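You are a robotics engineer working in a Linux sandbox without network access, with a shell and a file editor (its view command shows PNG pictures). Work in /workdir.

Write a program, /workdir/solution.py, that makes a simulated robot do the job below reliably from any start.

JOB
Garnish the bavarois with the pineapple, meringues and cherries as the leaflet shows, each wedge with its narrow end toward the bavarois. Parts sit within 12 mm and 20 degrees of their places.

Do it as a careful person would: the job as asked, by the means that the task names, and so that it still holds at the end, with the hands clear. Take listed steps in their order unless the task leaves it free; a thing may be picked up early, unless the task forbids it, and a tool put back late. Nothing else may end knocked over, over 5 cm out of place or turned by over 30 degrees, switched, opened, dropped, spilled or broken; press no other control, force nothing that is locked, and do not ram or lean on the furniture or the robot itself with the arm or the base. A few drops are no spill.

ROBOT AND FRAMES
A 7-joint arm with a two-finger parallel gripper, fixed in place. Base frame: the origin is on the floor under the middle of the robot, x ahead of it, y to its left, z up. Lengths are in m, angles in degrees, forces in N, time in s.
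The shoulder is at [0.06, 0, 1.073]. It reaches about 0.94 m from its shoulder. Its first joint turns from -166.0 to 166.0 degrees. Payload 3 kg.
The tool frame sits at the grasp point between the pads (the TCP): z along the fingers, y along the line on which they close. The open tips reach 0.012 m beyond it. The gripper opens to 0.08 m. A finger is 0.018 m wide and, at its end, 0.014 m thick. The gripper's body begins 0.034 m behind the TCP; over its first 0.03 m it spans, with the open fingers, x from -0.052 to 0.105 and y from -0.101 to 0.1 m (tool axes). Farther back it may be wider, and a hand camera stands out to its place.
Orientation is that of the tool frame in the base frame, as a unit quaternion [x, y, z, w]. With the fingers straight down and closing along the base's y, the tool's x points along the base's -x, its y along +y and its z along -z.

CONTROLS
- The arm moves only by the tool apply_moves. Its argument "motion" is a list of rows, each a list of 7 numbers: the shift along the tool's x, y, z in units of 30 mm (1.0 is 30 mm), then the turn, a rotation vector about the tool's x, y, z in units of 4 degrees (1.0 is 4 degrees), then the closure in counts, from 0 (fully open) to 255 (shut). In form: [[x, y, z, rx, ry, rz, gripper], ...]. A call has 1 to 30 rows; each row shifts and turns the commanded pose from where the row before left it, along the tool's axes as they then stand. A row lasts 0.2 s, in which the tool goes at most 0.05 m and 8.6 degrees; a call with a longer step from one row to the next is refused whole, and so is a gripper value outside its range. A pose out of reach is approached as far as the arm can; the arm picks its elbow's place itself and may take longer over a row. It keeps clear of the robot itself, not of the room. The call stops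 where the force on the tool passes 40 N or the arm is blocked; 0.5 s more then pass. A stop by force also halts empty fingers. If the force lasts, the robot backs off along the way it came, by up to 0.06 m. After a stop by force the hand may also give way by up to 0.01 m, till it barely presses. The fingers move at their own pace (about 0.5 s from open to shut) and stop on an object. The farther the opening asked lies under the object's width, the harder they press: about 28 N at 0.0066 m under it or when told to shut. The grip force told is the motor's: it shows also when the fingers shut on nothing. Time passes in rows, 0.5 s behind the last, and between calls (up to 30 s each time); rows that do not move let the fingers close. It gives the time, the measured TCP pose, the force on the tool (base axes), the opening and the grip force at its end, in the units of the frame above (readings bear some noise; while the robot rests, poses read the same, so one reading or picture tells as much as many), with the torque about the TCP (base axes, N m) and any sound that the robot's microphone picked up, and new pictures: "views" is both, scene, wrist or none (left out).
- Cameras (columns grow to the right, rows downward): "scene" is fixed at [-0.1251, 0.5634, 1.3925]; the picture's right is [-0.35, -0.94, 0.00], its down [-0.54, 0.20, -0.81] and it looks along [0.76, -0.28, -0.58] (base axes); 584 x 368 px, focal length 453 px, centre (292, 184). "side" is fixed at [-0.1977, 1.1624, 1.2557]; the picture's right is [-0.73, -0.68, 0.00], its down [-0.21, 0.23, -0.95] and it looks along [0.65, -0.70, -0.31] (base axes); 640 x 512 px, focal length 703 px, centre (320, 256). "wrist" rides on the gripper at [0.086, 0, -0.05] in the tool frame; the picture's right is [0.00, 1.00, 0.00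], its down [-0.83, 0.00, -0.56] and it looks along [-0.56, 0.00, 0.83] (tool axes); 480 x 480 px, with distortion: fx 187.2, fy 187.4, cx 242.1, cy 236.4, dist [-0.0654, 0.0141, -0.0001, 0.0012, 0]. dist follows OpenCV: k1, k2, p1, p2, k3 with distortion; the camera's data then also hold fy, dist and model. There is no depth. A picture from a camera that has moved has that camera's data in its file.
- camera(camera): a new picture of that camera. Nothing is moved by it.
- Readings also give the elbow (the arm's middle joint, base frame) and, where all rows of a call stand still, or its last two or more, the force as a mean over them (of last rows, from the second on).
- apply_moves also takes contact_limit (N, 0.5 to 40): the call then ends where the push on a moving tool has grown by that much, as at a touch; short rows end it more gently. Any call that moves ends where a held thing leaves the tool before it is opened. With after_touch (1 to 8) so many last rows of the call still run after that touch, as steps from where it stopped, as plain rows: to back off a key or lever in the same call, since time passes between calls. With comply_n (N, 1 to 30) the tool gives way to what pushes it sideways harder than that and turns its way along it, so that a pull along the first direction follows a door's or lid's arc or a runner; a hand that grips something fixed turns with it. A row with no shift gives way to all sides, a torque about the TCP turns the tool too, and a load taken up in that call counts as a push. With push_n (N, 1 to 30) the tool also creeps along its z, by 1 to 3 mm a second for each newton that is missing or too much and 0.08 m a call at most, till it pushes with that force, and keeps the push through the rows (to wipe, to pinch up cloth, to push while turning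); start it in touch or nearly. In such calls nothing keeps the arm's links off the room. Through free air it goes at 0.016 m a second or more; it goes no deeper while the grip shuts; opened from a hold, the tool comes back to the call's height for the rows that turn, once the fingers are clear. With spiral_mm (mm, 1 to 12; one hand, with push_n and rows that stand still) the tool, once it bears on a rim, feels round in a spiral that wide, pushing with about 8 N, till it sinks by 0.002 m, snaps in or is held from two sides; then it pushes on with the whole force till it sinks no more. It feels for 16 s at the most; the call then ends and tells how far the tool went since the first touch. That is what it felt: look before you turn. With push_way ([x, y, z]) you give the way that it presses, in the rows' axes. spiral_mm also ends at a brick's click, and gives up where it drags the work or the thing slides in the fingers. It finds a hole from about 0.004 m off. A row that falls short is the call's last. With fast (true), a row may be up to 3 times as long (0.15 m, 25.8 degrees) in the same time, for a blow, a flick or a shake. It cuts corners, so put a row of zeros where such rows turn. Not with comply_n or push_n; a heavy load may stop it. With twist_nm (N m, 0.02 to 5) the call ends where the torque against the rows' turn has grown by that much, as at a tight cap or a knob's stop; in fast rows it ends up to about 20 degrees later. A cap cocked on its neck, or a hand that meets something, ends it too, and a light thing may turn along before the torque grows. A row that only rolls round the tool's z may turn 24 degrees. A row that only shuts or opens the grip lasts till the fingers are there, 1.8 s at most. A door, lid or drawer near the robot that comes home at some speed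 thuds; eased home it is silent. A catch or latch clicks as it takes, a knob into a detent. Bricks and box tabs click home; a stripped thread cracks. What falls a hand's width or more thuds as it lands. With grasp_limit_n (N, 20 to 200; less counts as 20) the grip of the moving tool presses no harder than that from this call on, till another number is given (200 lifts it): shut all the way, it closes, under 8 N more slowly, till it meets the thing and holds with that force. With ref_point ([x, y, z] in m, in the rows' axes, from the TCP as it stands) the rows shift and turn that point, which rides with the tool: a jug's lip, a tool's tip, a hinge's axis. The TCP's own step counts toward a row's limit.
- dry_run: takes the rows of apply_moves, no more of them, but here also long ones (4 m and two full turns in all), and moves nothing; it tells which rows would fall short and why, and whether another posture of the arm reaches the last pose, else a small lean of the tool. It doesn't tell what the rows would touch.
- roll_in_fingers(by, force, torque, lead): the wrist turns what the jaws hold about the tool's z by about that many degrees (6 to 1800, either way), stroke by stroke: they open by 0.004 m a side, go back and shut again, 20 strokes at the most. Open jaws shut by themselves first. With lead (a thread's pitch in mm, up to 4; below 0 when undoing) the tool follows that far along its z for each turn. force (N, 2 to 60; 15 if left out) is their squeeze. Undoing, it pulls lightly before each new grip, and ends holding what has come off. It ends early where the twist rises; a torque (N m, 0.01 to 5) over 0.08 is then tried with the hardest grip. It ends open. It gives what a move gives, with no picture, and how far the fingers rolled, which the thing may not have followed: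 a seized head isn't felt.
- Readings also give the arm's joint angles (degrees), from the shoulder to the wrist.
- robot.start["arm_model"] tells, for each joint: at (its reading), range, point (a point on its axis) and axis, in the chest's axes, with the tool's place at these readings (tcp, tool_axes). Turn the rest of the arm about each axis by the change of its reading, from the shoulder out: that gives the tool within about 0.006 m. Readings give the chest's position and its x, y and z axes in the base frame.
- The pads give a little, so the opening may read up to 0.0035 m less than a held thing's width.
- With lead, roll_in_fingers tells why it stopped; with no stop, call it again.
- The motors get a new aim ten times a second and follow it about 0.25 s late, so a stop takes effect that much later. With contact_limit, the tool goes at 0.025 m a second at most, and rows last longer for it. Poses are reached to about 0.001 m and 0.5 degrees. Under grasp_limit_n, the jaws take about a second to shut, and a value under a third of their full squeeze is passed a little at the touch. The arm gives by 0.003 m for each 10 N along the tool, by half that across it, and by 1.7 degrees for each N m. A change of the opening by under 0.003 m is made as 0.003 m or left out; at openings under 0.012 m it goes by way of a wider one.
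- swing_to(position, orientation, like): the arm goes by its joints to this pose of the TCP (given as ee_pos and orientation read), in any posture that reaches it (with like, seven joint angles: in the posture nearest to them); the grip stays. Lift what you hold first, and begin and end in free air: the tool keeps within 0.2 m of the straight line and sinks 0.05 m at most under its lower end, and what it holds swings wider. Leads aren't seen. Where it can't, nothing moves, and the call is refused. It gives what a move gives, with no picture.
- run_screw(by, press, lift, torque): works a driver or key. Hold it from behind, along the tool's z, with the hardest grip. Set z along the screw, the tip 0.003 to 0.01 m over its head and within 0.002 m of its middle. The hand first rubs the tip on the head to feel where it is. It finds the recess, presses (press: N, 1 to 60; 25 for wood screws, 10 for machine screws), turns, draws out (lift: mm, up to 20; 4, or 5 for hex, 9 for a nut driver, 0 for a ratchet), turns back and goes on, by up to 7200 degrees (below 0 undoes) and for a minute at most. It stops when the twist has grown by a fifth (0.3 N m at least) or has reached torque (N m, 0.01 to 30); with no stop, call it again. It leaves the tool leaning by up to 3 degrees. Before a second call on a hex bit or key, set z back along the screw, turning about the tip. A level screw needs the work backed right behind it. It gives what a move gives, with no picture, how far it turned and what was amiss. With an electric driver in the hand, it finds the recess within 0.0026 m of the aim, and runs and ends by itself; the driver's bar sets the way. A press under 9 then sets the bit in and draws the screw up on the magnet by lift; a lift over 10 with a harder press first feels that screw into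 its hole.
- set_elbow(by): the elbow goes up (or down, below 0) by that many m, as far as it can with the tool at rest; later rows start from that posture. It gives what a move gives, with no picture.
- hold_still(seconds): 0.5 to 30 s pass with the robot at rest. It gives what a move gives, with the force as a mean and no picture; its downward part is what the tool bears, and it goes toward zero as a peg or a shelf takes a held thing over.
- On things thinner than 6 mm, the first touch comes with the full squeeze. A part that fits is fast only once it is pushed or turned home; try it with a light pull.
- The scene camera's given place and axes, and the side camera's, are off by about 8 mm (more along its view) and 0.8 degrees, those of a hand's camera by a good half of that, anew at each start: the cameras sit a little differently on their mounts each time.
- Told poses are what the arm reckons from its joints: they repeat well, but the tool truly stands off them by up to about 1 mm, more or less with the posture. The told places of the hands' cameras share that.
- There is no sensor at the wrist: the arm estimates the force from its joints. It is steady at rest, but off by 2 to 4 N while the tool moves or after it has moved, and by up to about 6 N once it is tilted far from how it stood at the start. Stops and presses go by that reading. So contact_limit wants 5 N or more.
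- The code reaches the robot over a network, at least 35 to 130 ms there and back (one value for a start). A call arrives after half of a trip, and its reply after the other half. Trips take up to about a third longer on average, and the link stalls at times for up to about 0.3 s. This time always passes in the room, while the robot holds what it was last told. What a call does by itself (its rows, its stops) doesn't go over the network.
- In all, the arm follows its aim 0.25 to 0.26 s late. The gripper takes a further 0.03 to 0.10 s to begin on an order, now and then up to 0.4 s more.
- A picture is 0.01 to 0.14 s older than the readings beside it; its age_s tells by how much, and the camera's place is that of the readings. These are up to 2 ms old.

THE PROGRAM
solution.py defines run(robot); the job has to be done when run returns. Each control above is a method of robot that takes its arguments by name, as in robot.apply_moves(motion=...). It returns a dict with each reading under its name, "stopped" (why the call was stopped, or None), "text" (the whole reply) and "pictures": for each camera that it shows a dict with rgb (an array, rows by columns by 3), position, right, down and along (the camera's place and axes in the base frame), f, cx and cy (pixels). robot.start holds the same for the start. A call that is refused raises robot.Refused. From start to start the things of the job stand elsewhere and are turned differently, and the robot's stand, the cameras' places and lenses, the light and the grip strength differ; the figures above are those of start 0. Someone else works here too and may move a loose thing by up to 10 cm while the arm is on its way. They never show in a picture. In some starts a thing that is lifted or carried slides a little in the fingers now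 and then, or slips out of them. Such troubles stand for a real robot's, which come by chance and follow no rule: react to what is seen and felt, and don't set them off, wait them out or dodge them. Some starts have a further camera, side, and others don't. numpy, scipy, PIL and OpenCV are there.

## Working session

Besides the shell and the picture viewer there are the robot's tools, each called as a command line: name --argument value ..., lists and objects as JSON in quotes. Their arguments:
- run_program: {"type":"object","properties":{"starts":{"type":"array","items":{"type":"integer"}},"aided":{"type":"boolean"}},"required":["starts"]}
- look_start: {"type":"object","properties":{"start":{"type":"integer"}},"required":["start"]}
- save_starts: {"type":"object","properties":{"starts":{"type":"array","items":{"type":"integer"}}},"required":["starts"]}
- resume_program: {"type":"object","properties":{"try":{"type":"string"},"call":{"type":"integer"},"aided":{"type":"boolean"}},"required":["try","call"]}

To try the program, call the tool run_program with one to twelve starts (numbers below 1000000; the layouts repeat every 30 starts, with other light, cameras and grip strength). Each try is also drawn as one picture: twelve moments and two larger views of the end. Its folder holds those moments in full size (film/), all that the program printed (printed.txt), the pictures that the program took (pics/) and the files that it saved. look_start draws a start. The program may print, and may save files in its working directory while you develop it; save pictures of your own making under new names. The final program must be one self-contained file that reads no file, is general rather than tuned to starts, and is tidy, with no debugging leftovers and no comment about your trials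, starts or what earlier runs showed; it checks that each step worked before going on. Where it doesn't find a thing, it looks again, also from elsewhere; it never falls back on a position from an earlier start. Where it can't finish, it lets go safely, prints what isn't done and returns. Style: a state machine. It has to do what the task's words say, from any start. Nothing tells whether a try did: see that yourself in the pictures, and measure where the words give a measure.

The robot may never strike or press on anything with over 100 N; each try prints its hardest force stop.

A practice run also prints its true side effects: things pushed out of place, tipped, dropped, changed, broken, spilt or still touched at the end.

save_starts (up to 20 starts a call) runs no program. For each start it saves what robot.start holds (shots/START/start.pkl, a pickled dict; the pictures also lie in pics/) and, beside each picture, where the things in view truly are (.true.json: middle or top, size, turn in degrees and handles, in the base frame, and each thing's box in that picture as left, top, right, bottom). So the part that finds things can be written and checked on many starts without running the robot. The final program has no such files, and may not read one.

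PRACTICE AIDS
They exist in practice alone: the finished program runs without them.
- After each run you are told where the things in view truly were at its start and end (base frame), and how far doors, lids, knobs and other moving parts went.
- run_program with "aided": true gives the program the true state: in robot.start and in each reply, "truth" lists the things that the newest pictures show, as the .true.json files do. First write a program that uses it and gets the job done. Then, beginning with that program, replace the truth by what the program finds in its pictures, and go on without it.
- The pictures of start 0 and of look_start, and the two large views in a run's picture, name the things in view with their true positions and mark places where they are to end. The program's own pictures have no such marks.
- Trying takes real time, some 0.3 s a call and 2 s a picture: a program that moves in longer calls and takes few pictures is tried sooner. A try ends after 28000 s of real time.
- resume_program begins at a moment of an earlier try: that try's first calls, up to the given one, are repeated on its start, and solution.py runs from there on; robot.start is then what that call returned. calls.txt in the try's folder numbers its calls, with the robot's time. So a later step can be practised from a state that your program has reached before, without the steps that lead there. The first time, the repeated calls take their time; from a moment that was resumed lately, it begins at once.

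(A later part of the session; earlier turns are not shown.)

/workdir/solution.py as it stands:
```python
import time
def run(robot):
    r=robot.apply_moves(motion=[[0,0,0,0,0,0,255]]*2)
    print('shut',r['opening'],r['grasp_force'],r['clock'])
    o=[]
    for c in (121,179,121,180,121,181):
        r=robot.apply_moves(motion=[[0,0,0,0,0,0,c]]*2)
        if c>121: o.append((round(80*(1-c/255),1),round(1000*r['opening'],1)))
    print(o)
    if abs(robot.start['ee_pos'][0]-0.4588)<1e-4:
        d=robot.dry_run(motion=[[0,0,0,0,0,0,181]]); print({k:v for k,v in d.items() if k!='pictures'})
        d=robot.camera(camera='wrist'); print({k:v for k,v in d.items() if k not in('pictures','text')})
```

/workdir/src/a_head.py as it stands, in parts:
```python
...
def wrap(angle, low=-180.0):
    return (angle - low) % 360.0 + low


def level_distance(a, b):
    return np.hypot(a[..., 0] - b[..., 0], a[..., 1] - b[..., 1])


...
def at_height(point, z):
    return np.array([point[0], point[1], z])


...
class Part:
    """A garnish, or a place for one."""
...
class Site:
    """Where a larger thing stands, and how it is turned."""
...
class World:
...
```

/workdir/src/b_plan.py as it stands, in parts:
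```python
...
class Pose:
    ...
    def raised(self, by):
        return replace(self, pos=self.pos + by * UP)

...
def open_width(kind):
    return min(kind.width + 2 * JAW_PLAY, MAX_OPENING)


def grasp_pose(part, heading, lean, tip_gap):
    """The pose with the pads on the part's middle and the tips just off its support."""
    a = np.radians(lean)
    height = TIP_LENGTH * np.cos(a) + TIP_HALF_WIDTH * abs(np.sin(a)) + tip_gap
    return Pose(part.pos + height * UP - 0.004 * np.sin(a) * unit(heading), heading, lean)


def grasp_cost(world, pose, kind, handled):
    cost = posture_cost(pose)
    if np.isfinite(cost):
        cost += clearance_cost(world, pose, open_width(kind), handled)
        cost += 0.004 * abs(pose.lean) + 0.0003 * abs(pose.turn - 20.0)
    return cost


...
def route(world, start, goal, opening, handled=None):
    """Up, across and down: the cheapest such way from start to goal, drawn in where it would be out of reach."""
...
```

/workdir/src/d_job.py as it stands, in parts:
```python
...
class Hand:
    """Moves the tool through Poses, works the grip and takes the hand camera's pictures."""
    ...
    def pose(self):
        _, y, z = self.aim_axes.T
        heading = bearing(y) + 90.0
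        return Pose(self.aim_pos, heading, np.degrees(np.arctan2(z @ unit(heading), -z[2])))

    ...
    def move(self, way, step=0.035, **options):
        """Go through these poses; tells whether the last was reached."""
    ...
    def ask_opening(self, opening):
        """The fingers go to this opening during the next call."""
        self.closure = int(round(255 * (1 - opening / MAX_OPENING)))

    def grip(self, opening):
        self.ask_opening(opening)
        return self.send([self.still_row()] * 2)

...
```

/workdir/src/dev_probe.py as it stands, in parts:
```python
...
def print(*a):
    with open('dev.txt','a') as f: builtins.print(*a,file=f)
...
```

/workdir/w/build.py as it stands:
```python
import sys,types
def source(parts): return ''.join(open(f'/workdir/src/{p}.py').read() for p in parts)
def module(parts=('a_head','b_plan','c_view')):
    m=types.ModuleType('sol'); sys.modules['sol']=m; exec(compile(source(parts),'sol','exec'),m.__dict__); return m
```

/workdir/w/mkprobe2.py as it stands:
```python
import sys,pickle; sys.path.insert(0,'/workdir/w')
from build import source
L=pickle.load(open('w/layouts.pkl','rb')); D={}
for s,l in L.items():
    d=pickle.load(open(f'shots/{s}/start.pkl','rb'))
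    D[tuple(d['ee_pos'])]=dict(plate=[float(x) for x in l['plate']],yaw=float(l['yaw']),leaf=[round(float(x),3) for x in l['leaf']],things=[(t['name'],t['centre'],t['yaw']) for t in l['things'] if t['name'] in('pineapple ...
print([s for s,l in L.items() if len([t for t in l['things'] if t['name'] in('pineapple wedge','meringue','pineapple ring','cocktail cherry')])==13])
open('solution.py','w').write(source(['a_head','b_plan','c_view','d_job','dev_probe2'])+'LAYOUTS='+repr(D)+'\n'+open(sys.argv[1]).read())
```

run_program --starts '[0,29,22,20,4,59,89,119,31,32,33,34]'

```text
start 0: the program ran to its end; ended at 9 s after 9 calls; force stops 0; side effects: none; picture: runs/019_start0/film.png
truly, at the start (base frame, m): pineapple ring middle [0.448, 0.523, 0.751], turned -28.0 degrees; pineapple wedge middle [0.418, 0.369, 0.752], turned -8.0 degrees; meringue middle [0.921, 0.074, 0.757], turned -35.0 degrees; cocktail cherry middle [0.853, -0.024, 0.753], turned -35.0 degrees; pineapple wedge middle [0.338, 0.411, 0.752], turned 72.0 degrees; meringue middle [0.848, 0.125, 0.757], turned -35.0 degrees; cocktail cherry middle [0.779, 0.028, 0.753], turned -35.0 degrees; pineapple wedge middle [0.451, 0.433, 0.752], turned 177.0 degrees; meringue middle [0.886, 0.023, 0.757], turned -35.0 degrees; cocktail cherry middle [0.823, -0.067, 0.753], turned -35.0 degrees; pineapple wedge middle [0.372, 0.475, 0.752], turned -88.0 degrees; meringue middle [0.812, 0.075, 0.757], turned -35.0 degrees; cocktail cherry middle [0.749, -0.016, 0.753], turned -35.0 degrees; bavarois middle [0.624, 0.249, 0.779], turned -45.0 degrees
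truly, at the end (base frame, m): pineapple ring middle [0.448, 0.523, 0.751], turned -28.0 degrees; pineapple wedge middle [0.418, 0.369, 0.752], turned -8.0 degrees; meringue middle [0.921, 0.074, 0.757], turned -35.0 degrees; cocktail cherry middle [0.853, -0.024, 0.753], turned -35.0 degrees; pineapple wedge middle [0.338, 0.411, 0.752], turned 72.0 degrees; meringue middle [0.848, 0.125, 0.757], turned -35.0 degrees; cocktail cherry middle [0.779, 0.028, 0.753], turned -35.0 degrees; pineapple wedge middle [0.451, 0.433, 0.752], turned 177.0 degrees; meringue middle [0.886, 0.023, 0.757], turned -35.0 degrees; cocktail cherry middle [0.823, -0.067, 0.753], turned -35.0 degrees; pineapple wedge middle [0.372, 0.475, 0.752], turned -88.0 degrees; meringue middle [0.812, 0.075, 0.757], turned -35.0 degrees; cocktail cherry middle [0.749, -0.016, 0.753], turned -35.0 degrees; bavarois middle [0.624, 0.249, 0.779], turned -45.0 degrees
shut 0.0 22.5 1.3
[(23.8, 23.9), (23.5, 23.9), (23.2, 22.9)]
{'stopped': None, 'text': 'every row is in reach', 'every row is in reach': ''}
{'stopped': None, 'taken': ''}

start 29: the program ran to its end; ended at 8 s after 7 calls; force stops 0; side effects: none; picture: runs/019_start29/film.png
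truly, at the start (base frame, m): pineapple ring middle [0.417, 0.478, 0.751], turned -35.0 degrees; pineapple wedge middle [0.366, 0.329, 0.752], turned -15.0 degrees; meringue middle [0.887, 0.057, 0.757], turned -40.0 degrees; cocktail cherry middle [0.811, -0.034, 0.753], turned -40.0 degrees; pineapple wedge middle [0.293, 0.382, 0.752], turned 65.0 degrees; meringue middle [0.818, 0.115, 0.757], turned -40.0 degrees; cocktail cherry middle [0.742, 0.024, 0.753], turned -40.0 degrees; pineapple wedge middle [0.408, 0.388, 0.752], turned 170.0 degrees; meringue middle [0.848, 0.01, 0.757], turned -40.0 degrees; cocktail cherry middle [0.777, -0.075, 0.753], turned -40.0 degrees; pineapple wedge middle [0.335, 0.44, 0.752], turned -95.0 degrees; meringue middle [0.778, 0.067, 0.757], turned -40.0 degrees; cocktail cherry middle [0.708, -0.017, 0.753], turned -40.0 degrees; baking tray middle [0.373, 0.417, 0.746], turned -35.0 degrees
truly, at the end (base frame, m): pineapple ring middle [0.417, 0.478, 0.751], turned -35.0 degrees; pineapple wedge middle [0.366, 0.329, 0.752], turned -15.0 degrees; meringue middle [0.887, 0.057, 0.757], turned -40.0 degrees; cocktail cherry middle [0.811, -0.034, 0.753], turned -40.0 degrees; pineapple wedge middle [0.293, 0.382, 0.752], turned 65.0 degrees; meringue middle [0.818, 0.115, 0.757], turned -40.0 degrees; cocktail cherry middle [0.742, 0.024, 0.753], turned -40.0 degrees; pineapple wedge middle [0.408, 0.388, 0.752], turned 170.0 degrees; meringue middle [0.848, 0.01, 0.757], turned -40.0 degrees; cocktail cherry middle [0.777, -0.075, 0.753], turned -40.0 degrees; pineapple wedge middle [0.335, 0.44, 0.752], turned -95.0 degrees; meringue middle [0.778, 0.067, 0.757], turned -40.0 degrees; cocktail cherry middle [0.708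, -0.017, 0.753], turned -40.0 degrees; baking tray middle [0.373, 0.417, 0.746], turned -35.0 degrees
shut 0.0 31.1 1.4
[(23.8, 24.1), (23.5, 23.2), (23.2, 23.2)]

start 22: the program ran to its end; ended at 8 s after 7 calls; force stops 0; side effects: none; picture: runs/019_start22/film.png
truly, at the start (base frame, m): pineapple ring middle [0.011, 0.645, 0.751], turned 5.0 degrees; pineapple wedge middle [0.069, 0.499, 0.752], turned 25.0 degrees; meringue middle [0.608, 0.64, 0.757], turned 0.0 degrees; cocktail cherry middle [0.608, 0.521, 0.753], turned 0.0 degrees; pineapple wedge middle [-0.02, 0.491, 0.752], turned 105.0 degrees; meringue middle [0.518, 0.641, 0.757], turned 0.0 degrees; cocktail cherry middle [0.518, 0.522, 0.753], turned 0.0 degrees; pineapple wedge middle [0.063, 0.571, 0.752], turned -150.0 degrees; meringue middle [0.608, 0.578, 0.757], turned 0.0 degrees; cocktail cherry middle [0.607, 0.468, 0.753], turned 0.0 degrees; pineapple wedge middle [-0.027, 0.563, 0.752], turned -55.0 degrees; meringue middle [0.518, 0.579, 0.757], turned 0.0 degrees; cocktail cherry middle [0.517, 0.469, 0.753], turned 0.0 degrees; bavarois middle [0.315, 0.568, 0.779], turned 0.0 degrees; baking tray middle [0.563, 0.556, 0.746], turned 0.0 degrees
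truly, at the end (base frame, m): pineapple ring middle [0.011, 0.645, 0.751], turned 5.0 degrees; pineapple wedge middle [0.069, 0.499, 0.752], turned 25.0 degrees; meringue middle [0.608, 0.64, 0.757], turned 0.0 degrees; cocktail cherry middle [0.608, 0.521, 0.753], turned 0.0 degrees; pineapple wedge middle [-0.02, 0.491, 0.752], turned 105.0 degrees; meringue middle [0.518, 0.641, 0.757], turned 0.0 degrees; cocktail cherry middle [0.518, 0.522, 0.753], turned 0.0 degrees; pineapple wedge middle [0.063, 0.571, 0.752], turned -150.0 degrees; meringue middle [0.608, 0.578, 0.757], turned 0.0 degrees; cocktail cherry middle [0.607, 0.468, 0.753], turned 0.0 degrees; pineapple wedge middle [-0.027, 0.563, 0.752], turned -55.0 degrees; meringue middle [0.518, 0.579, 0.757], turned 0.0 degrees; cocktail cherry middle [0.517, 0.469, 0.753], turned 0.0 degrees; bavarois middle [0.315, 0.568, 0.779], turned 0.0 degrees; baking tray middle [0.563, 0.556, 0.746], turned 0.0 degrees
shut 0.0 19.4 1.4
[(23.8, 24.3), (23.5, 23.4), (23.2, 23.4)]

start 20: the program ran to its end; ended at 9 s after 7 calls; force stops 0; side effects: none; picture: runs/019_start20/film.png
truly, at the start (base frame, m): pineapple ring middle [0.028, 0.672, 0.751], turned -2.0 degrees; pineapple wedge middle [0.068, 0.521, 0.752], turned 18.0 degrees; meringue middle [0.696, 0.621, 0.757], turned -3.0 degrees; cocktail cherry middle [0.69, 0.502, 0.753], turned -3.0 degrees; pineapple wedge middle [-0.021, 0.523, 0.752], turned 98.0 degrees; meringue middle [0.606, 0.625, 0.757], turned -3.0 degrees; cocktail cherry middle [0.601, 0.506, 0.753], turned -3.0 degrees; pineapple wedge middle [0.071, 0.593, 0.752], turned -157.0 degrees; meringue middle [0.693, 0.559, 0.757], turned -3.0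 degrees; cocktail cherry middle [0.688, 0.449, 0.753], turned -3.0 degrees; pineapple wedge middle [-0.019, 0.595, 0.752], turned -62.0 degrees; meringue middle [0.603, 0.563, 0.757], turned -3.0 degrees; cocktail cherry middle [0.598, 0.453, 0.753], turned -3.0 degrees; bavarois middle [0.365, 0.568, 0.779], turned 0.0 degrees
truly, at the end (base frame, m): pineapple ring middle [0.028, 0.672, 0.751], turned -2.0 degrees; pineapple wedge middle [0.068, 0.521, 0.752], turned 18.0 degrees; meringue middle [0.696, 0.621, 0.757], turned -3.0 degrees; cocktail cherry middle [0.69, 0.502, 0.753], turned -3.0 degrees; pineapple wedge middle [-0.021, 0.523, 0.752], turned 98.0 degrees; meringue middle [0.606, 0.625, 0.757], turned -3.0 degrees; cocktail cherry middle [0.601, 0.506, 0.753], turned -3.0 degrees; pineapple wedge middle [0.071, 0.593, 0.752], turned -157.0 degrees; meringue middle [0.693, 0.559, 0.757], turned -3.0 degrees; cocktail cherry middle [0.688, 0.449, 0.753], turned -3.0 degrees; pineapple wedge middle [-0.019, 0.595, 0.752], turned -62.0 degrees; meringue middle [0.603, 0.563, 0.757], turned -3.0 degrees; cocktail cherry middle [0.598, 0.453, 0.753], turned -3.0 degrees; bavarois middle [0.365, 0.568, 0.779], turned 0.0 degrees
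shut 0.0 30.9 1.4
[(23.8, 23.5), (23.5, 23.5), (23.2, 23.5)]

start 4: the program ran to its end; ended at 9 s after 7 calls; force stops 0; side effects: none; picture: runs/019_start4/film.png
truly, at the start (base frame, m): pineapple ring middle [0.024, 0.597, 0.751], turned -4.0 degrees; pineapple wedge middle [0.058, 0.444, 0.752], turned 16.0 degrees; meringue middle [0.649, 0.62, 0.757], turned 8.0 degrees; cocktail cherry middle [0.666, 0.502, 0.753], turned 8.0 degrees; pineapple wedge middle [-0.032, 0.451, 0.752], turned 96.0 degrees; meringue middle [0.56, 0.607, 0.757], turned 8.0 degrees; cocktail cherry middle [0.577, 0.49, 0.753], turned 8.0 degrees; pineapple wedge middle [0.063, 0.515, 0.752], turned -159.0 degrees; meringue middle [0.658, 0.559, 0.757], turned 8.0 degrees; cocktail cherry middle [0.673, 0.45, 0.753], turned 8.0 degrees; pineapple wedge middle [-0.027, 0.522, 0.752], turned -64.0 degrees; meringue middle [0.569, 0.546, 0.757], turned 8.0 degrees; cocktail cherry middle [0.584, 0.437, 0.753], turned 8.0 degrees
truly, at the end (base frame, m): pineapple ring middle [0.024, 0.597, 0.751], turned -4.0 degrees; pineapple wedge middle [0.058, 0.444, 0.752], turned 16.0 degrees; meringue middle [0.649, 0.62, 0.757], turned 8.0 degrees; cocktail cherry middle [0.666, 0.502, 0.753], turned 8.0 degrees; pineapple wedge middle [-0.032, 0.451, 0.752], turned 96.0 degrees; meringue middle [0.56, 0.607, 0.757], turned 8.0 degrees; cocktail cherry middle [0.577, 0.49, 0.753], turned 8.0 degrees; pineapple wedge middle [0.063, 0.515, 0.752], turned -159.0 degrees; meringue middle [0.658, 0.559, 0.757], turned 8.0 degrees; cocktail cherry middle [0.673, 0.45, 0.753], turned 8.0 degrees; pineapple wedge middle [-0.027, 0.522, 0.752], turned -64.0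 degrees; meringue middle [0.569, 0.546, 0.757], turned 8.0 degrees; cocktail cherry middle [0.584, 0.437, 0.753], turned 8.0 degrees
shut 0.0 33.4 1.4
[(23.8, 24.1), (23.5, 23.0), (23.2, 23.0)]

start 59: the program ran to its end; ended at 8 s after 7 calls; force stops 0; side effects: none; picture: runs/019_start59/film.png
truly, at the start (base frame, m): pineapple ring middle [0.417, 0.478, 0.751], turned -35.0 degrees; pineapple wedge middle [0.366, 0.329, 0.752], turned -15.0 degrees; meringue middle [0.887, 0.057, 0.757], turned -40.0 degrees; cocktail cherry middle [0.811, -0.034, 0.753], turned -40.0 degrees; pineapple wedge middle [0.293, 0.382, 0.752], turned 65.0 degrees; meringue middle [0.818, 0.115, 0.757], turned -40.0 degrees; cocktail cherry middle [0.742, 0.024, 0.753], turned -40.0 degrees; pineapple wedge middle [0.408, 0.388, 0.752], turned 170.0 degrees; meringue middle [0.848, 0.01, 0.757], turned -40.0 degrees; cocktail cherry middle [0.777, -0.075, 0.753], turned -40.0 degrees; pineapple wedge middle [0.335, 0.44, 0.752], turned -95.0 degrees; meringue middle [0.778, 0.067, 0.757], turned -40.0 degrees; cocktail cherry middle [0.708, -0.017, 0.753], turned -40.0 degrees; baking tray middle [0.373, 0.417, 0.746], turned -35.0 degrees; leaflet middle [0.592, 0.607, 0.873], turned -42.0 degrees; bavarois middle [0.589, 0.214, 0.779], turned -45.0 degrees
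truly, at the end (base frame, m): pineapple ring middle [0.417, 0.478, 0.751], turned -35.0 degrees; pineapple wedge middle [0.366, 0.329, 0.752], turned -15.0 degrees; meringue middle [0.887, 0.057, 0.757], turned -40.0 degrees; cocktail cherry middle [0.811, -0.034, 0.753], turned -40.0 degrees; pineapple wedge middle [0.293, 0.382, 0.752], turned 65.0 degrees; meringue middle [0.818, 0.115, 0.757], turned -40.0 degrees; cocktail cherry middle [0.742, 0.024, 0.753], turned -40.0 degrees; pineapple wedge middle [0.408, 0.388, 0.752], turned 170.0 degrees; meringue middle [0.848, 0.01, 0.757], turned -40.0 degrees; cocktail cherry middle [0.777, -0.075, 0.753], turned -40.0 degrees; pineapple wedge middle [0.335, 0.44, 0.752], turned -95.0 degrees; meringue middle [0.778, 0.067, 0.757], turned -40.0 degrees; cocktail cherry middle [0.708, -0.017, 0.753], turned -40.0 degrees; baking tray middle [0.373, 0.417, 0.746], turned -35.0 degrees; leaflet middle [0.592, 0.607, 0.873], turned -42.0 degrees; bavarois middle [0.589, 0.214, 0.779], turned -45.0 degrees
shut 0.0 30.5 1.4
[(23.8, 23.5), (23.5, 23.5), (23.2, 23.5)]

start 89: the program ran to its end; ended at 8 s after 7 calls; force stops 0; side effects: none; picture: runs/019_start89/film.png
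truly, at the start (base frame, m): pineapple ring middle [0.417, 0.478, 0.751], turned -35.0 degrees; pineapple wedge middle [0.366, 0.33, 0.752], turned -15.0 degrees; meringue middle [0.887, 0.058, 0.757], turned -40.0 degrees; cocktail cherry middle [0.811, -0.034, 0.753], turned -40.0 degrees; pineapple wedge middle [0.293, 0.382, 0.752], turned 65.0 degrees; meringue middle [0.818, 0.115, 0.757], turned -40.0 degrees; cocktail cherry middle [0.742, 0.024, 0.753], turned -40.0 degrees; pineapple wedge middle [0.408, 0.388, 0.752], turned 170.0 degrees; meringue middle [0.848, 0.01, 0.757], turned -40.0 degrees; cocktail cherry middle [0.777, -0.075, 0.753], turned -40.0 degrees; pineapple wedge middle [0.335, 0.44, 0.752], turned -95.0 degrees; meringue middle [0.778, 0.068, 0.757], turned -40.0 degrees; cocktail cherry middle [0.708, -0.017, 0.753], turned -40.0 degrees; baking tray middle [0.373, 0.417, 0.746], turned -35.0 degrees
truly, at the end (base frame, m): pineapple ring middle [0.417, 0.478, 0.751], turned -35.0 degrees; pineapple wedge middle [0.366, 0.33, 0.752], turned -15.0 degrees; meringue middle [0.887, 0.058, 0.757], turned -40.0 degrees; cocktail cherry middle [0.811, -0.034, 0.753], turned -40.0 degrees; pineapple wedge middle [0.293, 0.382, 0.752], turned 65.0 degrees; meringue middle [0.818, 0.115, 0.757], turned -40.0 degrees; cocktail cherry middle [0.742, 0.024, 0.753], turned -40.0 degrees; pineapple wedge middle [0.408, 0.388, 0.752], turned 170.0 degrees; meringue middle [0.848, 0.01, 0.757], turned -40.0 degrees; cocktail cherry middle [0.777, -0.075, 0.753], turned -40.0 degrees; pineapple wedge middle [0.335, 0.44, 0.752], turned -95.0 degrees; meringue middle [0.778, 0.068, 0.757], turned -40.0 degrees; cocktail cherry middle [0.708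, -0.017, 0.753], turned -40.0 degrees; baking tray middle [0.373, 0.417, 0.746], turned -35.0 degrees
shut 0.0 16.6 1.4
[(23.8, 23.4), (23.5, 23.4), (23.2, 23.4)]

start 119: the program ran to its end; ended at 9 s after 7 calls; force stops 0; side effects: none; picture: runs/019_start119/film.png
truly, at the start (base frame, m): pineapple ring middle [0.417, 0.478, 0.751], turned -35.0 degrees; pineapple wedge middle [0.366, 0.329, 0.752], turned -15.0 degrees; meringue middle [0.887, 0.057, 0.757], turned -40.0 degrees; cocktail cherry middle [0.811, -0.034, 0.753], turned -40.0 degrees; pineapple wedge middle [0.293, 0.382, 0.752], turned 65.0 degrees; meringue middle [0.818, 0.115, 0.757], turned -40.0 degrees; cocktail cherry middle [0.742, 0.024, 0.753], turned -40.0 degrees; pineapple wedge middle [0.408, 0.388, 0.752], turned 170.0 degrees; meringue middle [0.848, 0.01, 0.757], turned -40.0 degrees; cocktail cherry middle [0.777, -0.075, 0.753], turned -40.0 degrees; pineapple wedge middle [0.335, 0.44, 0.752], turned -95.0 degrees; meringue middle [0.778, 0.067, 0.757], turned -40.0 degrees; cocktail cherry middle [0.708, -0.017, 0.753], turned -40.0 degrees; bavarois middle [0.589, 0.214, 0.779], turned -45.0 degrees; baking tray middle [0.798, 0.021, 0.746], turned -40.0 degrees
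truly, at the end (base frame, m): pineapple ring middle [0.417, 0.478, 0.751], turned -35.0 degrees; pineapple wedge middle [0.366, 0.329, 0.752], turned -15.0 degrees; meringue middle [0.887, 0.057, 0.757], turned -40.0 degrees; cocktail cherry middle [0.811, -0.034, 0.753], turned -40.0 degrees; pineapple wedge middle [0.293, 0.382, 0.752], turned 65.0 degrees; meringue middle [0.818, 0.115, 0.757], turned -40.0 degrees; cocktail cherry middle [0.742, 0.024, 0.753], turned -40.0 degrees; pineapple wedge middle [0.408, 0.388, 0.752], turned 170.0 degrees; meringue middle [0.848, 0.01, 0.757], turned -40.0 degrees; cocktail cherry middle [0.777, -0.075, 0.753], turned -40.0 degrees; pineapple wedge middle [0.335, 0.44, 0.752], turned -95.0 degrees; meringue middle [0.778, 0.067, 0.757], turned -40.0 degrees; cocktail cherry middle [0.708, -0.017, 0.753], turned -40.0 degrees; bavarois middle [0.589, 0.214, 0.779], turned -45.0 degrees; baking tray middle [0.798, 0.021, 0.746], turned -40.0 degrees
shut 0.0 31.8 1.4
[(23.8, 23.5), (23.5, 23.5), (23.2, 23.5)]

start 31: the program ran to its end; ended at 8 s after 7 calls; force stops 0; side effects: none; picture: runs/019_start31/film.png
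truly, at the start (base frame, m): pineapple ring middle [-0.001, 0.619, 0.751], turned -8.0 degrees; pineapple wedge middle [0.023, 0.465, 0.752], turned 12.0 degrees; meringue middle [0.627, 0.638, 0.757], turned 9.0 degrees; cocktail cherry middle [0.646, 0.521, 0.753], turned 9.0 degrees; pineapple wedge middle [-0.067, 0.477, 0.752], turned 92.0 degrees; meringue middle [0.538, 0.624, 0.757], turned 9.0 degrees; cocktail cherry middle [0.557, 0.506, 0.753], turned 9.0 degrees; pineapple wedge middle [0.033, 0.536, 0.752], turned -163.0 degrees; meringue middle [0.637, 0.577, 0.757], turned 9.0 degrees; cocktail cherry middle [0.655, 0.468, 0.753], turned 9.0 degrees; pineapple wedge middle [-0.057, 0.549, 0.752], turned -68.0 degrees; meringue middle [0.548, 0.562, 0.757], turned 9.0 degrees; cocktail cherry middle [0.566, 0.454, 0.753], turned 9.0 degrees; baking tray middle [-0.012, 0.545, 0.746], turned -8.0 degrees; leaflet middle [0.049, 0.846, 0.873], turned -7.0 degrees; bavarois middle [0.315, 0.568, 0.779], turned 0.0 degrees
truly, at the end (base frame, m): pineapple ring middle [-0.001, 0.619, 0.751], turned -8.0 degrees; pineapple wedge middle [0.023, 0.465, 0.752], turned 12.0 degrees; meringue middle [0.627, 0.638, 0.757], turned 9.0 degrees; cocktail cherry middle [0.646, 0.521, 0.753], turned 9.0 degrees; pineapple wedge middle [-0.067, 0.477, 0.752], turned 92.0 degrees; meringue middle [0.538, 0.624, 0.757], turned 9.0 degrees; cocktail cherry middle [0.557, 0.506, 0.753], turned 9.0 degrees; pineapple wedge middle [0.033, 0.536, 0.752], turned -163.0 degrees; meringue middle [0.637, 0.577, 0.757], turned 9.0 degrees; cocktail cherry middle [0.655, 0.468, 0.753], turned 9.0 degrees; pineapple wedge middle [-0.057, 0.549, 0.752], turned -68.0 degrees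; meringue middle [0.548, 0.562, 0.757], turned 9.0 degrees; cocktail cherry middle [0.566, 0.454, 0.753], turned 9.0 degrees; baking tray middle [-0.012, 0.545, 0.746], turned -8.0 degrees; leaflet middle [0.049, 0.846, 0.873], turned -7.0 degrees; bavarois middle [0.315, 0.568, 0.779], turned 0.0 degrees
shut 0.0 24.4 1.4
[(23.8, 23.8), (23.5, 23.8), (23.2, 22.7)]

start 32: the program ran to its end; ended at 8 s after 7 calls; force stops 0; side effects: none; picture: runs/019_start32/film.png
truly, at the start (base frame, m): pineapple ring middle [0.338, 0.486, 0.751], turned -66.0 degrees; pineapple wedge middle [0.218, 0.384, 0.752], turned -46.0 degrees; meringue middle [0.803, 0.035, 0.757], turned -46.0 degrees; cocktail cherry middle [0.718, -0.048, 0.753], turned -46.0 degrees; pineapple wedge middle [0.182, 0.467, 0.752], turned 34.0 degrees; meringue middle [0.741, 0.1, 0.757], turned -46.0 degrees; cocktail cherry middle [0.655, 0.017, 0.753], turned -46.0 degrees; pineapple wedge middle [0.284, 0.413, 0.752], turned 139.0 degrees; meringue middle [0.759, -0.008, 0.757], turned -46.0 degrees; cocktail cherry middle [0.679, -0.084, 0.753], turned -46.0 degrees; pineapple wedge middle [0.248, 0.496, 0.752], turned -126.0 degrees; meringue middle [0.696, 0.057, 0.757], turned -46.0 degrees; cocktail cherry middle [0.617, -0.02, 0.753], turned -46.0 degrees; baking tray middle [0.269, 0.456, 0.746], turned -66.0 degrees; leaflet middle [0.616, 0.546, 0.873], turned -55.0 degrees; bavarois middle [0.518, 0.214, 0.779], turned -45.0 degrees
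truly, at the end (base frame, m): pineapple ring middle [0.338, 0.486, 0.751], turned -66.0 degrees; pineapple wedge middle [0.218, 0.384, 0.752], turned -46.0 degrees; meringue middle [0.803, 0.035, 0.757], turned -46.0 degrees; cocktail cherry middle [0.718, -0.048, 0.753], turned -46.0 degrees; pineapple wedge middle [0.182, 0.467, 0.752], turned 34.0 degrees; meringue middle [0.741, 0.1, 0.757], turned -46.0 degrees; cocktail cherry middle [0.655, 0.017, 0.753], turned -46.0 degrees; pineapple wedge middle [0.284, 0.413, 0.752], turned 139.0 degrees; meringue middle [0.759, -0.008, 0.757], turned -46.0 degrees; cocktail cherry middle [0.679, -0.084, 0.753], turned -46.0 degrees; pineapple wedge middle [0.248, 0.496, 0.752], turned -126.0 degrees; meringue middle [0.696, 0.057, 0.757], turned -46.0 degrees; cocktail cherry middle [0.617, -0.02, 0.753], turned -46.0 degrees; baking tray middle [0.269, 0.456, 0.746], turned -66.0 degrees; leaflet middle [0.616, 0.546, 0.873], turned -55.0 degrees; bavarois middle [0.518, 0.214, 0.779], turned -45.0 degrees
shut 0.0 34.0 1.3
[(23.8, 23.9), (23.5, 23.9), (23.2, 23.0)]

start 33: the program ran to its end; ended at 8 s after 7 calls; force stops 0; side effects: none; picture: runs/019_start33/film.png
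truly, at the start (base frame, m): pineapple ring middle [0.111, 0.56, 0.751], turned -4.0 degrees; pineapple wedge middle [0.147, 0.408, 0.752], turned 16.0 degrees; meringue middle [0.69, 0.549, 0.757], turned 15.0 degrees; cocktail cherry middle [0.722, 0.434, 0.753], turned 15.0 degrees; pineapple wedge middle [0.057, 0.413, 0.752], turned 96.0 degrees; meringue middle [0.603, 0.525, 0.757], turned 15.0 degrees; cocktail cherry middle [0.635, 0.41, 0.753], turned 15.0 degrees; pineapple wedge middle [0.151, 0.479, 0.752], turned -159.0 degrees; meringue middle [0.707, 0.489, 0.757], turned 15.0 degrees; cocktail cherry middle [0.736, 0.383, 0.753], turned 15.0 degrees; pineapple wedge middle [0.061, 0.485, 0.752], turned -64.0 degrees; meringue middle [0.62, 0.465, 0.757], turned 15.0 degrees; cocktail cherry middle [0.649, 0.359, 0.753], turned 15.0 degrees
truly, at the end (base frame, m): pineapple ring middle [0.111, 0.56, 0.751], turned -4.0 degrees; pineapple wedge middle [0.147, 0.408, 0.752], turned 16.0 degrees; meringue middle [0.69, 0.549, 0.757], turned 15.0 degrees; cocktail cherry middle [0.722, 0.434, 0.753], turned 15.0 degrees; pineapple wedge middle [0.057, 0.413, 0.752], turned 96.0 degrees; meringue middle [0.603, 0.525, 0.757], turned 15.0 degrees; cocktail cherry middle [0.635, 0.41, 0.753], turned 15.0 degrees; pineapple wedge middle [0.151, 0.479, 0.752], turned -159.0 degrees; meringue middle [0.707, 0.489, 0.757], turned 15.0 degrees; cocktail cherry middle [0.736, 0.383, 0.753], turned 15.0 degrees; pineapple wedge middle [0.061, 0.485, 0.752], turned -64.0 degrees; meringue middle [0.62, 0.465, 0.757], turned 15.0 degrees; cocktail cherry middle [0.649, 0.359, 0.753], turned 15.0 degrees
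shut 0.0 17.4 1.4
[(23.8, 24.0), (23.5, 23.1), (23.2, 23.1)]

start 34: the program ran to its end; ended at 8 s after 7 calls; force stops 0; side effects: none; picture: runs/019_start34/film.png
truly, at the start (base frame, m): pineapple ring middle [0.024, 0.597, 0.751], turned -4.0 degrees; pineapple wedge middle [0.058, 0.444, 0.752], turned 16.0 degrees; meringue middle [0.649, 0.62, 0.757], turned 8.0 degrees; cocktail cherry middle [0.666, 0.502, 0.753], turned 8.0 degrees; pineapple wedge middle [-0.032, 0.451, 0.752], turned 96.0 degrees; meringue middle [0.56, 0.607, 0.757], turned 8.0 degrees; cocktail cherry middle [0.577, 0.489, 0.753], turned 8.0 degrees; pineapple wedge middle [0.063, 0.515, 0.752], turned -159.0 degrees; meringue middle [0.658, 0.559, 0.757], turned 8.0 degrees; cocktail cherry middle [0.674, 0.45, 0.753], turned 8.0 degrees; pineapple wedge middle [-0.026, 0.522, 0.752], turned -64.0 degrees; meringue middle [0.569, 0.546, 0.757], turned 8.0 degrees; cocktail cherry middle [0.585, 0.437, 0.753], turned 8.0 degrees
truly, at the end (base frame, m): pineapple ring middle [0.024, 0.597, 0.751], turned -4.0 degrees; pineapple wedge middle [0.058, 0.444, 0.752], turned 16.0 degrees; meringue middle [0.649, 0.62, 0.757], turned 8.0 degrees; cocktail cherry middle [0.666, 0.502, 0.753], turned 8.0 degrees; pineapple wedge middle [-0.032, 0.451, 0.752], turned 96.0 degrees; meringue middle [0.56, 0.607, 0.757], turned 8.0 degrees; cocktail cherry middle [0.577, 0.489, 0.753], turned 8.0 degrees; pineapple wedge middle [0.063, 0.515, 0.752], turned -159.0 degrees; meringue middle [0.658, 0.559, 0.757], turned 8.0 degrees; cocktail cherry middle [0.674, 0.45, 0.753], turned 8.0 degrees; pineapple wedge middle [-0.026, 0.522, 0.752], turned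 -64.0 degrees; meringue middle [0.569, 0.546, 0.757], turned 8.0 degrees; cocktail cherry middle [0.585, 0.437, 0.753], turned 8.0 degrees
shut 0.0 27.0 1.4
[(23.8, 23.9), (23.5, 23.9), (23.2, 23.1)]
```

```bash
cd /workdir; cat > src/dev_probe3.py <<'E'


import pickle
_N={'pineapple wedge':WEDGE,'meringue':MERINGUE,'pineapple ring':RING,'cocktail cherry':CHERRY}
def run(robot):
    T0=robot.start['truth']
    def miss(l): return sum(min(np.linalg.norm(np.array(t['centre'])-c) for n,c,y in l['things']) for t in T0 if t['name'] in _N)
    lay=min(LAYOUTS.values(),key=miss)
    h=Hand(robot); W=World(plate=Site(np.array([*lay['plate'],0.0]),lay['yaw']),leaflet=Site(np.array([*lay['leaf'][:2],TABLE_Z]),lay['leaf'][2]))
    W.parts=[Part(_N[n],at_height(c,TRAY_Z),y) for n,c,y in lay['things']]
    rng=np.random.default_rng(int(robot.start['pictures']['wrist']['rgb'].sum()))
    out=open('dev.txt','w'); h.grip_limit=200
    h.grip(0.0); full=h.reading['grasp_force']
    def truth(part,new=False):
        T=robot.camera(camera='wrist')['truth'] if new else h.reading['truth']
        c=[t for t in T if _N.get(t['name']) is part.kind]
        return min(c,key=lambda t:level_distance(np.array(t['centre']),part.pos))
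    for idx,part in enumerate(W.parts):
        k=part.kind
        if k.name not in PLAN: continue
        first_time=True
        for rep in range(REPS[k.name]):
            lean,gap,rel,ask,mode=PLAN[k.name](rng,rep,full)
            def pose_for():
                hs=part.yaw+rel+np.arange(0,360,45.)
                c,p=min(((grasp_cost(W,grasp_pose(part,hd,lean,0.003),k,part)+0.3*rng.random(),grasp_pose(part,hd,lean,gap/1000)) for hd in hs),key=first)
                return p if np.isfinite(c) else None
            p=pose_for()
            if p is None: continue
            h.ask_opening(open_width(k))
            h.move(route(W,h.pose,p.raised(0.035),open_width(k)))
            if first_time:
                for _ in range(6):
                    t=truth(part,True); moved=level_distance(np.array(t['centre']),part.pos)>0.003
                    part.pos,part.yaw=at_height(t['centre'],TRAY_Z),t['yaw']
                    if not moved and _>0: break
                first_time=False; p=pose_for()
                if p is None: continue
                h.move(route(W,h.pose,p.raised(0.035),open_width(k)))
            ok=h.move([p],0.005,contact_limit=8)
            t0=truth(part); c0=h.reading['clock']
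            if ok:
                CLOSE(h,ask/1000,mode); o,f,dt,st=h.opening,h.reading['grasp_force'],h.reading['clock']-c0,h.reading['stopped']; t1=truth(part)
                h.move([p.raised(0.012)],0.012); t2=truth(part); o2,f2=h.opening,h.reading['grasp_force']
                h.move([p.raised(0.001)],0.004,contact_limit=8)
                print('%s%d rep %d full %.1f lean %d gap %.1f rel %.0f ask %.1f mode %s | %.1f %.1f %.1f then %.1f %.1f | yaw %.0f up %.0f tilt %d %s'%(k.name,idx,rep,full,lean,gap,(p.heading-t0['yaw'])%360,ask,mode,1000*o,f,dt,1000*o2,f2,wrap(t1['yaw']-t0['yaw']),1000*(t2['centre'][2]-t0['centre'][2]),t2['tilt'],'STOP' if st else ''),file=out,flush=True)
            else: print(k.name,idx,'touch',file=out,flush=True)
            h.grip(open_width(k)); h.move([h.pose.raised(0.035)],0.02)
            t=truth(part); part.pos,part.yaw=at_height(t['centre'],TRAY_Z),t['yaw']
            if t['tilt']>10 or (ok and f2<1): break
def CLOSE(h,ask,mode): h.grip(ask)
E
sed 's/dev_probe2/dev_probe3/; s/^print.*//' w/mkprobe2.py > w/mkprobe3.py
cat > /tmp/plan.py <<'E'
PLAN={'meringue':lambda r,rep,full:(20,3,r.uniform(0,45),23.6,'a')}
REPS={'meringue':3}
E
python3 w/mkprobe3.py /tmp/plan.py; python3 -c "compile(open('/workdir/solution.py').read(),'s','exec')"
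```

```text
(no output)
```

run_program --starts '[29,32,59,89,4,33]' --aided true

```text
start 29: the program ran to its end; ended at 116 s after 72 calls; force stops 0; side effects: garnish meringue1 broken; garnish meringue2 broken; picture: runs/020_start29/film.png
truly, at the start (base frame, m): pineapple ring middle [0.417, 0.478, 0.751], turned -35.0 degrees; pineapple wedge middle [0.366, 0.329, 0.752], turned -15.0 degrees; meringue middle [0.887, 0.057, 0.757], turned -40.0 degrees; cocktail cherry middle [0.811, -0.034, 0.753], turned -40.0 degrees; pineapple wedge middle [0.293, 0.382, 0.752], turned 65.0 degrees; meringue middle [0.818, 0.115, 0.757], turned -40.0 degrees; cocktail cherry middle [0.742, 0.024, 0.753], turned -40.0 degrees; pineapple wedge middle [0.408, 0.388, 0.752], turned 170.0 degrees; meringue middle [0.848, 0.01, 0.757], turned -40.0 degrees; cocktail cherry middle [0.777, -0.075, 0.753], turned -40.0 degrees; pineapple wedge middle [0.335, 0.44, 0.752], turned -95.0 degrees; meringue middle [0.778, 0.067, 0.757], turned -40.0 degrees; cocktail cherry middle [0.708, -0.017, 0.753], turned -40.0 degrees; baking tray middle [0.373, 0.417, 0.746], turned -35.0 degrees
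truly, at the end (base frame, m): pineapple ring middle [0.417, 0.478, 0.751], turned -35.0 degrees; pineapple wedge middle [0.366, 0.329, 0.752], turned -15.0 degrees; meringue middle [0.887, 0.056, 0.757], turned -39.0 degrees; cocktail cherry middle [0.811, -0.034, 0.753], turned -40.0 degrees; pineapple wedge middle [0.293, 0.382, 0.752], turned 65.0 degrees; meringue middle [0.818, 0.114, 0.757], turned -40.0 degrees; cocktail cherry middle [0.742, 0.024, 0.753], turned -40.0 degrees; pineapple wedge middle [0.408, 0.388, 0.752], turned 170.0 degrees; meringue middle [0.849, 0.01, 0.757], turned -39.0 degrees; cocktail cherry middle [0.777, -0.075, 0.753], turned -40.0 degrees; pineapple wedge middle [0.335, 0.44, 0.752], turned -95.0 degrees; meringue middle [0.781, 0.066, 0.757], turned -38.0 degrees; cocktail cherry middle [0.708, -0.017, 0.753], turned -40.0 degrees; baking tray middle [0.798, 0.021, 0.746], turned -40.0 degrees; bavarois middle [0.589, 0.214, 0.779], turned -45.0 degrees

start 32: the program ran to its end; ended at 91 s after 57 calls; force stops 0; side effects: garnish meringue0 broken; garnish meringue1 broken; garnish meringue2 broken; garnish meringue3 broken; picture: runs/020_start32/film.png
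truly, at the start (base frame, m): pineapple ring middle [0.338, 0.486, 0.751], turned -66.0 degrees; pineapple wedge middle [0.218, 0.384, 0.752], turned -46.0 degrees; meringue middle [0.803, 0.035, 0.757], turned -46.0 degrees; cocktail cherry middle [0.718, -0.048, 0.753], turned -46.0 degrees; pineapple wedge middle [0.182, 0.467, 0.752], turned 34.0 degrees; meringue middle [0.741, 0.1, 0.757], turned -46.0 degrees; cocktail cherry middle [0.655, 0.017, 0.753], turned -46.0 degrees; pineapple wedge middle [0.284, 0.413, 0.752], turned 139.0 degrees; meringue middle [0.759, -0.008, 0.757], turned -46.0 degrees; cocktail cherry middle [0.679, -0.084, 0.753], turned -46.0 degrees; pineapple wedge middle [0.248, 0.496, 0.752], turned -126.0 degrees; meringue middle [0.696, 0.057, 0.757], turned -46.0 degrees; cocktail cherry middle [0.617, -0.02, 0.753], turned -46.0 degrees; baking tray middle [0.269, 0.456, 0.746], turned -66.0 degrees; leaflet middle [0.616, 0.546, 0.873], turned -55.0 degrees; bavarois middle [0.518, 0.214, 0.779], turned -45.0 degrees
truly, at the end (base frame, m): pineapple ring middle [0.338, 0.486, 0.751], turned -66.0 degrees; pineapple wedge middle [0.218, 0.384, 0.752], turned -46.0 degrees; meringue middle [0.807, 0.036, 0.757], turned -25.0 degrees; cocktail cherry middle [0.718, -0.048, 0.753], turned -46.0 degrees; pineapple wedge middle [0.182, 0.467, 0.752], turned 34.0 degrees; meringue middle [0.741, 0.101, 0.757], turned -46.0 degrees; cocktail cherry middle [0.655, 0.017, 0.753], turned -46.0 degrees; pineapple wedge middle [0.284, 0.413, 0.752], turned 139.0 degrees; meringue middle [0.759, -0.008, 0.757], turned -46.0 degrees; cocktail cherry middle [0.679, -0.084, 0.753], turned -46.0 degrees; pineapple wedge middle [0.248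, 0.496, 0.752], turned -126.0 degrees; meringue middle [0.696, 0.058, 0.757], turned -46.0 degrees; cocktail cherry middle [0.617, -0.02, 0.753], turned -46.0 degrees; baking tray middle [0.711, 0.008, 0.746], turned -46.0 degrees; bavarois middle [0.518, 0.214, 0.779], turned -45.0 degrees

start 59: the program ran to its end; ended at 160 s after 93 calls; force stops 0; side effects: none; picture: runs/020_start59/film.png
truly, at the start (base frame, m): pineapple ring middle [0.417, 0.478, 0.751], turned -35.0 degrees; pineapple wedge middle [0.366, 0.329, 0.752], turned -15.0 degrees; meringue middle [0.887, 0.057, 0.757], turned -40.0 degrees; cocktail cherry middle [0.811, -0.034, 0.753], turned -40.0 degrees; pineapple wedge middle [0.293, 0.382, 0.752], turned 65.0 degrees; meringue middle [0.818, 0.115, 0.757], turned -40.0 degrees; cocktail cherry middle [0.742, 0.024, 0.753], turned -40.0 degrees; pineapple wedge middle [0.408, 0.388, 0.752], turned 170.0 degrees; meringue middle [0.848, 0.01, 0.757], turned -40.0 degrees; cocktail cherry middle [0.777, -0.075, 0.753], turned -40.0 degrees; pineapple wedge middle [0.335, 0.44, 0.752], turned -95.0 degrees; meringue middle [0.778, 0.067, 0.757], turned -40.0 degrees; cocktail cherry middle [0.708, -0.017, 0.753], turned -40.0 degrees; baking tray middle [0.373, 0.417, 0.746], turned -35.0 degrees; leaflet middle [0.592, 0.607, 0.873], turned -42.0 degrees; bavarois middle [0.589, 0.214, 0.779], turned -45.0 degrees
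truly, at the end (base frame, m): pineapple ring middle [0.417, 0.478, 0.751], turned -35.0 degrees; pineapple wedge middle [0.366, 0.329, 0.752], turned -15.0 degrees; meringue middle [0.82, 0.074, 0.757], turned -36.0 degrees; cocktail cherry middle [0.811, -0.034, 0.753], turned -40.0 degrees; pineapple wedge middle [0.293, 0.382, 0.752], turned 65.0 degrees; meringue middle [0.82, 0.115, 0.757], turned -40.0 degrees; cocktail cherry middle [0.742, 0.024, 0.753], turned -40.0 degrees; pineapple wedge middle [0.408, 0.388, 0.752], turned 170.0 degrees; meringue middle [0.848, 0.008, 0.757], turned -41.0 degrees; cocktail cherry middle [0.777, -0.075, 0.753], turned -40.0 degrees; pineapple wedge middle [0.335, 0.44, 0.752], turned -95.0 degrees; meringue middle [0.779, 0.069, 0.757], turned -41.0 degrees; cocktail cherry middle [0.708, -0.017, 0.753], turned -40.0 degrees; baking tray middle [0.798, 0.021, 0.746], turned -40.0 degrees; bavarois middle [0.589, 0.214, 0.779], turned -45.0 degrees

start 89: the program ran to its end; ended at 156 s after 98 calls; force stops 0; side effects: none; picture: runs/020_start89/film.png
truly, at the start (base frame, m): pineapple ring middle [0.417, 0.478, 0.751], turned -35.0 degrees; pineapple wedge middle [0.366, 0.33, 0.752], turned -15.0 degrees; meringue middle [0.887, 0.058, 0.757], turned -40.0 degrees; cocktail cherry middle [0.811, -0.034, 0.753], turned -40.0 degrees; pineapple wedge middle [0.293, 0.382, 0.752], turned 65.0 degrees; meringue middle [0.818, 0.115, 0.757], turned -40.0 degrees; cocktail cherry middle [0.742, 0.024, 0.753], turned -40.0 degrees; pineapple wedge middle [0.408, 0.388, 0.752], turned 170.0 degrees; meringue middle [0.848, 0.01, 0.757], turned -40.0 degrees; cocktail cherry middle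 [0.777, -0.075, 0.753], turned -40.0 degrees; pineapple wedge middle [0.335, 0.44, 0.752], turned -95.0 degrees; meringue middle [0.778, 0.068, 0.757], turned -40.0 degrees; cocktail cherry middle [0.708, -0.017, 0.753], turned -40.0 degrees; baking tray middle [0.373, 0.417, 0.746], turned -35.0 degrees
truly, at the end (base frame, m): pineapple ring middle [0.417, 0.478, 0.751], turned -35.0 degrees; pineapple wedge middle [0.366, 0.33, 0.752], turned -15.0 degrees; meringue middle [0.887, 0.059, 0.757], turned -38.0 degrees; cocktail cherry middle [0.811, -0.034, 0.753], turned -40.0 degrees; pineapple wedge middle [0.293, 0.382, 0.752], turned 65.0 degrees; meringue middle [0.817, 0.115, 0.757], turned -39.0 degrees; cocktail cherry middle [0.742, 0.024, 0.753], turned -40.0 degrees; pineapple wedge middle [0.408, 0.388, 0.752], turned 170.0 degrees; meringue middle [0.849, 0.015, 0.757], turned -42.0 degrees; cocktail cherry middle [0.777, -0.075, 0.753], turned -40.0 degrees; pineapple wedge middle [0.335, 0.44, 0.752], turned -95.0 degrees; meringue middle [0.778, 0.069, 0.757], turned -38.0 degrees; cocktail cherry middle [0.708, -0.017, 0.753], turned -40.0 degrees; baking tray middle [0.798, 0.021, 0.746], turned -40.0 degrees; bavarois middle [0.589, 0.214, 0.779], turned -45.0 degrees

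start 4: the program ran to its end; ended at 143 s after 91 calls; force stops 0; side effects: none; picture: runs/020_start4/film.png
truly, at the start (base frame, m): pineapple ring middle [0.024, 0.597, 0.751], turned -4.0 degrees; pineapple wedge middle [0.058, 0.444, 0.752], turned 16.0 degrees; meringue middle [0.649, 0.62, 0.757], turned 8.0 degrees; cocktail cherry middle [0.666, 0.502, 0.753], turned 8.0 degrees; pineapple wedge middle [-0.032, 0.451, 0.752], turned 96.0 degrees; meringue middle [0.56, 0.607, 0.757], turned 8.0 degrees; cocktail cherry middle [0.577, 0.49, 0.753], turned 8.0 degrees; pineapple wedge middle [0.063, 0.515, 0.752], turned -159.0 degrees; meringue middle [0.658, 0.559, 0.757], turned 8.0 degrees; cocktail cherry middle [0.673, 0.45, 0.753], turned 8.0 degrees; pineapple wedge middle [-0.027, 0.522, 0.752], turned -64.0 degrees; meringue middle [0.569, 0.546, 0.757], turned 8.0 degrees; cocktail cherry middle [0.584, 0.437, 0.753], turned 8.0 degrees
truly, at the end (base frame, m): pineapple ring middle [0.024, 0.597, 0.751], turned -4.0 degrees; pineapple wedge middle [0.058, 0.444, 0.752], turned 16.0 degrees; meringue middle [0.65, 0.623, 0.757], turned 7.0 degrees; cocktail cherry middle [0.666, 0.503, 0.753], turned 8.0 degrees; pineapple wedge middle [-0.032, 0.451, 0.752], turned 96.0 degrees; meringue middle [0.559, 0.609, 0.757], turned 10.0 degrees; cocktail cherry middle [0.577, 0.491, 0.753], turned 8.0 degrees; pineapple wedge middle [0.063, 0.515, 0.752], turned -159.0 degrees; meringue middle [0.656, 0.564, 0.757], turned 9.0 degrees; cocktail cherry middle [0.673, 0.451, 0.753], turned 8.0 degrees; pineapple wedge middle [-0.027, 0.522, 0.752], turned -64.0 degrees; meringue middle [0.567, 0.546, 0.757], turned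 8.0 degrees; cocktail cherry middle [0.584, 0.438, 0.753], turned 8.0 degrees; baking tray middle [0.617, 0.531, 0.746], turned 8.0 degrees; bavarois middle [0.315, 0.518, 0.779], turned 0.0 degrees

start 33: the program ran to its end; ended at 145 s after 91 calls; force stops 0; side effects: none; picture: runs/020_start33/film.png
truly, at the start (base frame, m): pineapple ring middle [0.111, 0.56, 0.751], turned -4.0 degrees; pineapple wedge middle [0.147, 0.408, 0.752], turned 16.0 degrees; meringue middle [0.69, 0.549, 0.757], turned 15.0 degrees; cocktail cherry middle [0.722, 0.434, 0.753], turned 15.0 degrees; pineapple wedge middle [0.057, 0.413, 0.752], turned 96.0 degrees; meringue middle [0.603, 0.525, 0.757], turned 15.0 degrees; cocktail cherry middle [0.635, 0.41, 0.753], turned 15.0 degrees; pineapple wedge middle [0.151, 0.479, 0.752], turned -159.0 degrees; meringue middle [0.707, 0.489, 0.757], turned 15.0 degrees; cocktail cherry middle [0.736, 0.383, 0.753], turned 15.0 degrees; pineapple wedge middle [0.061, 0.485, 0.752], turned -64.0 degrees; meringue middle [0.62, 0.465, 0.757], turned 15.0 degrees; cocktail cherry middle [0.649, 0.359, 0.753], turned 15.0 degrees
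truly, at the end (base frame, m): pineapple ring middle [0.111, 0.56, 0.751], turned -4.0 degrees; pineapple wedge middle [0.147, 0.408, 0.752], turned 16.0 degrees; meringue middle [0.656, 0.495, 0.757], turned 20.0 degrees; cocktail cherry middle [0.722, 0.434, 0.753], turned 15.0 degrees; pineapple wedge middle [0.057, 0.413, 0.752], turned 96.0 degrees; meringue middle [0.603, 0.525, 0.757], turned 15.0 degrees; cocktail cherry middle [0.635, 0.41, 0.753], turned 15.0 degrees; pineapple wedge middle [0.151, 0.479, 0.752], turned -159.0 degrees; meringue middle [0.707, 0.485, 0.757], turned 16.0 degrees; cocktail cherry middle [0.736, 0.383, 0.753], turned 15.0 degrees; pineapple wedge middle [0.061, 0.485, 0.752], turned -64.0 degrees; meringue middle [0.62, 0.465, 0.757], turned 15.0 degrees; cocktail cherry middle [0.649, 0.359, 0.753], turned 15.0 degrees; baking tray middle [0.669, 0.455, 0.746], turned 15.0 degrees; bavarois middle [0.365, 0.468, 0.779], turned 0.0 degrees
```

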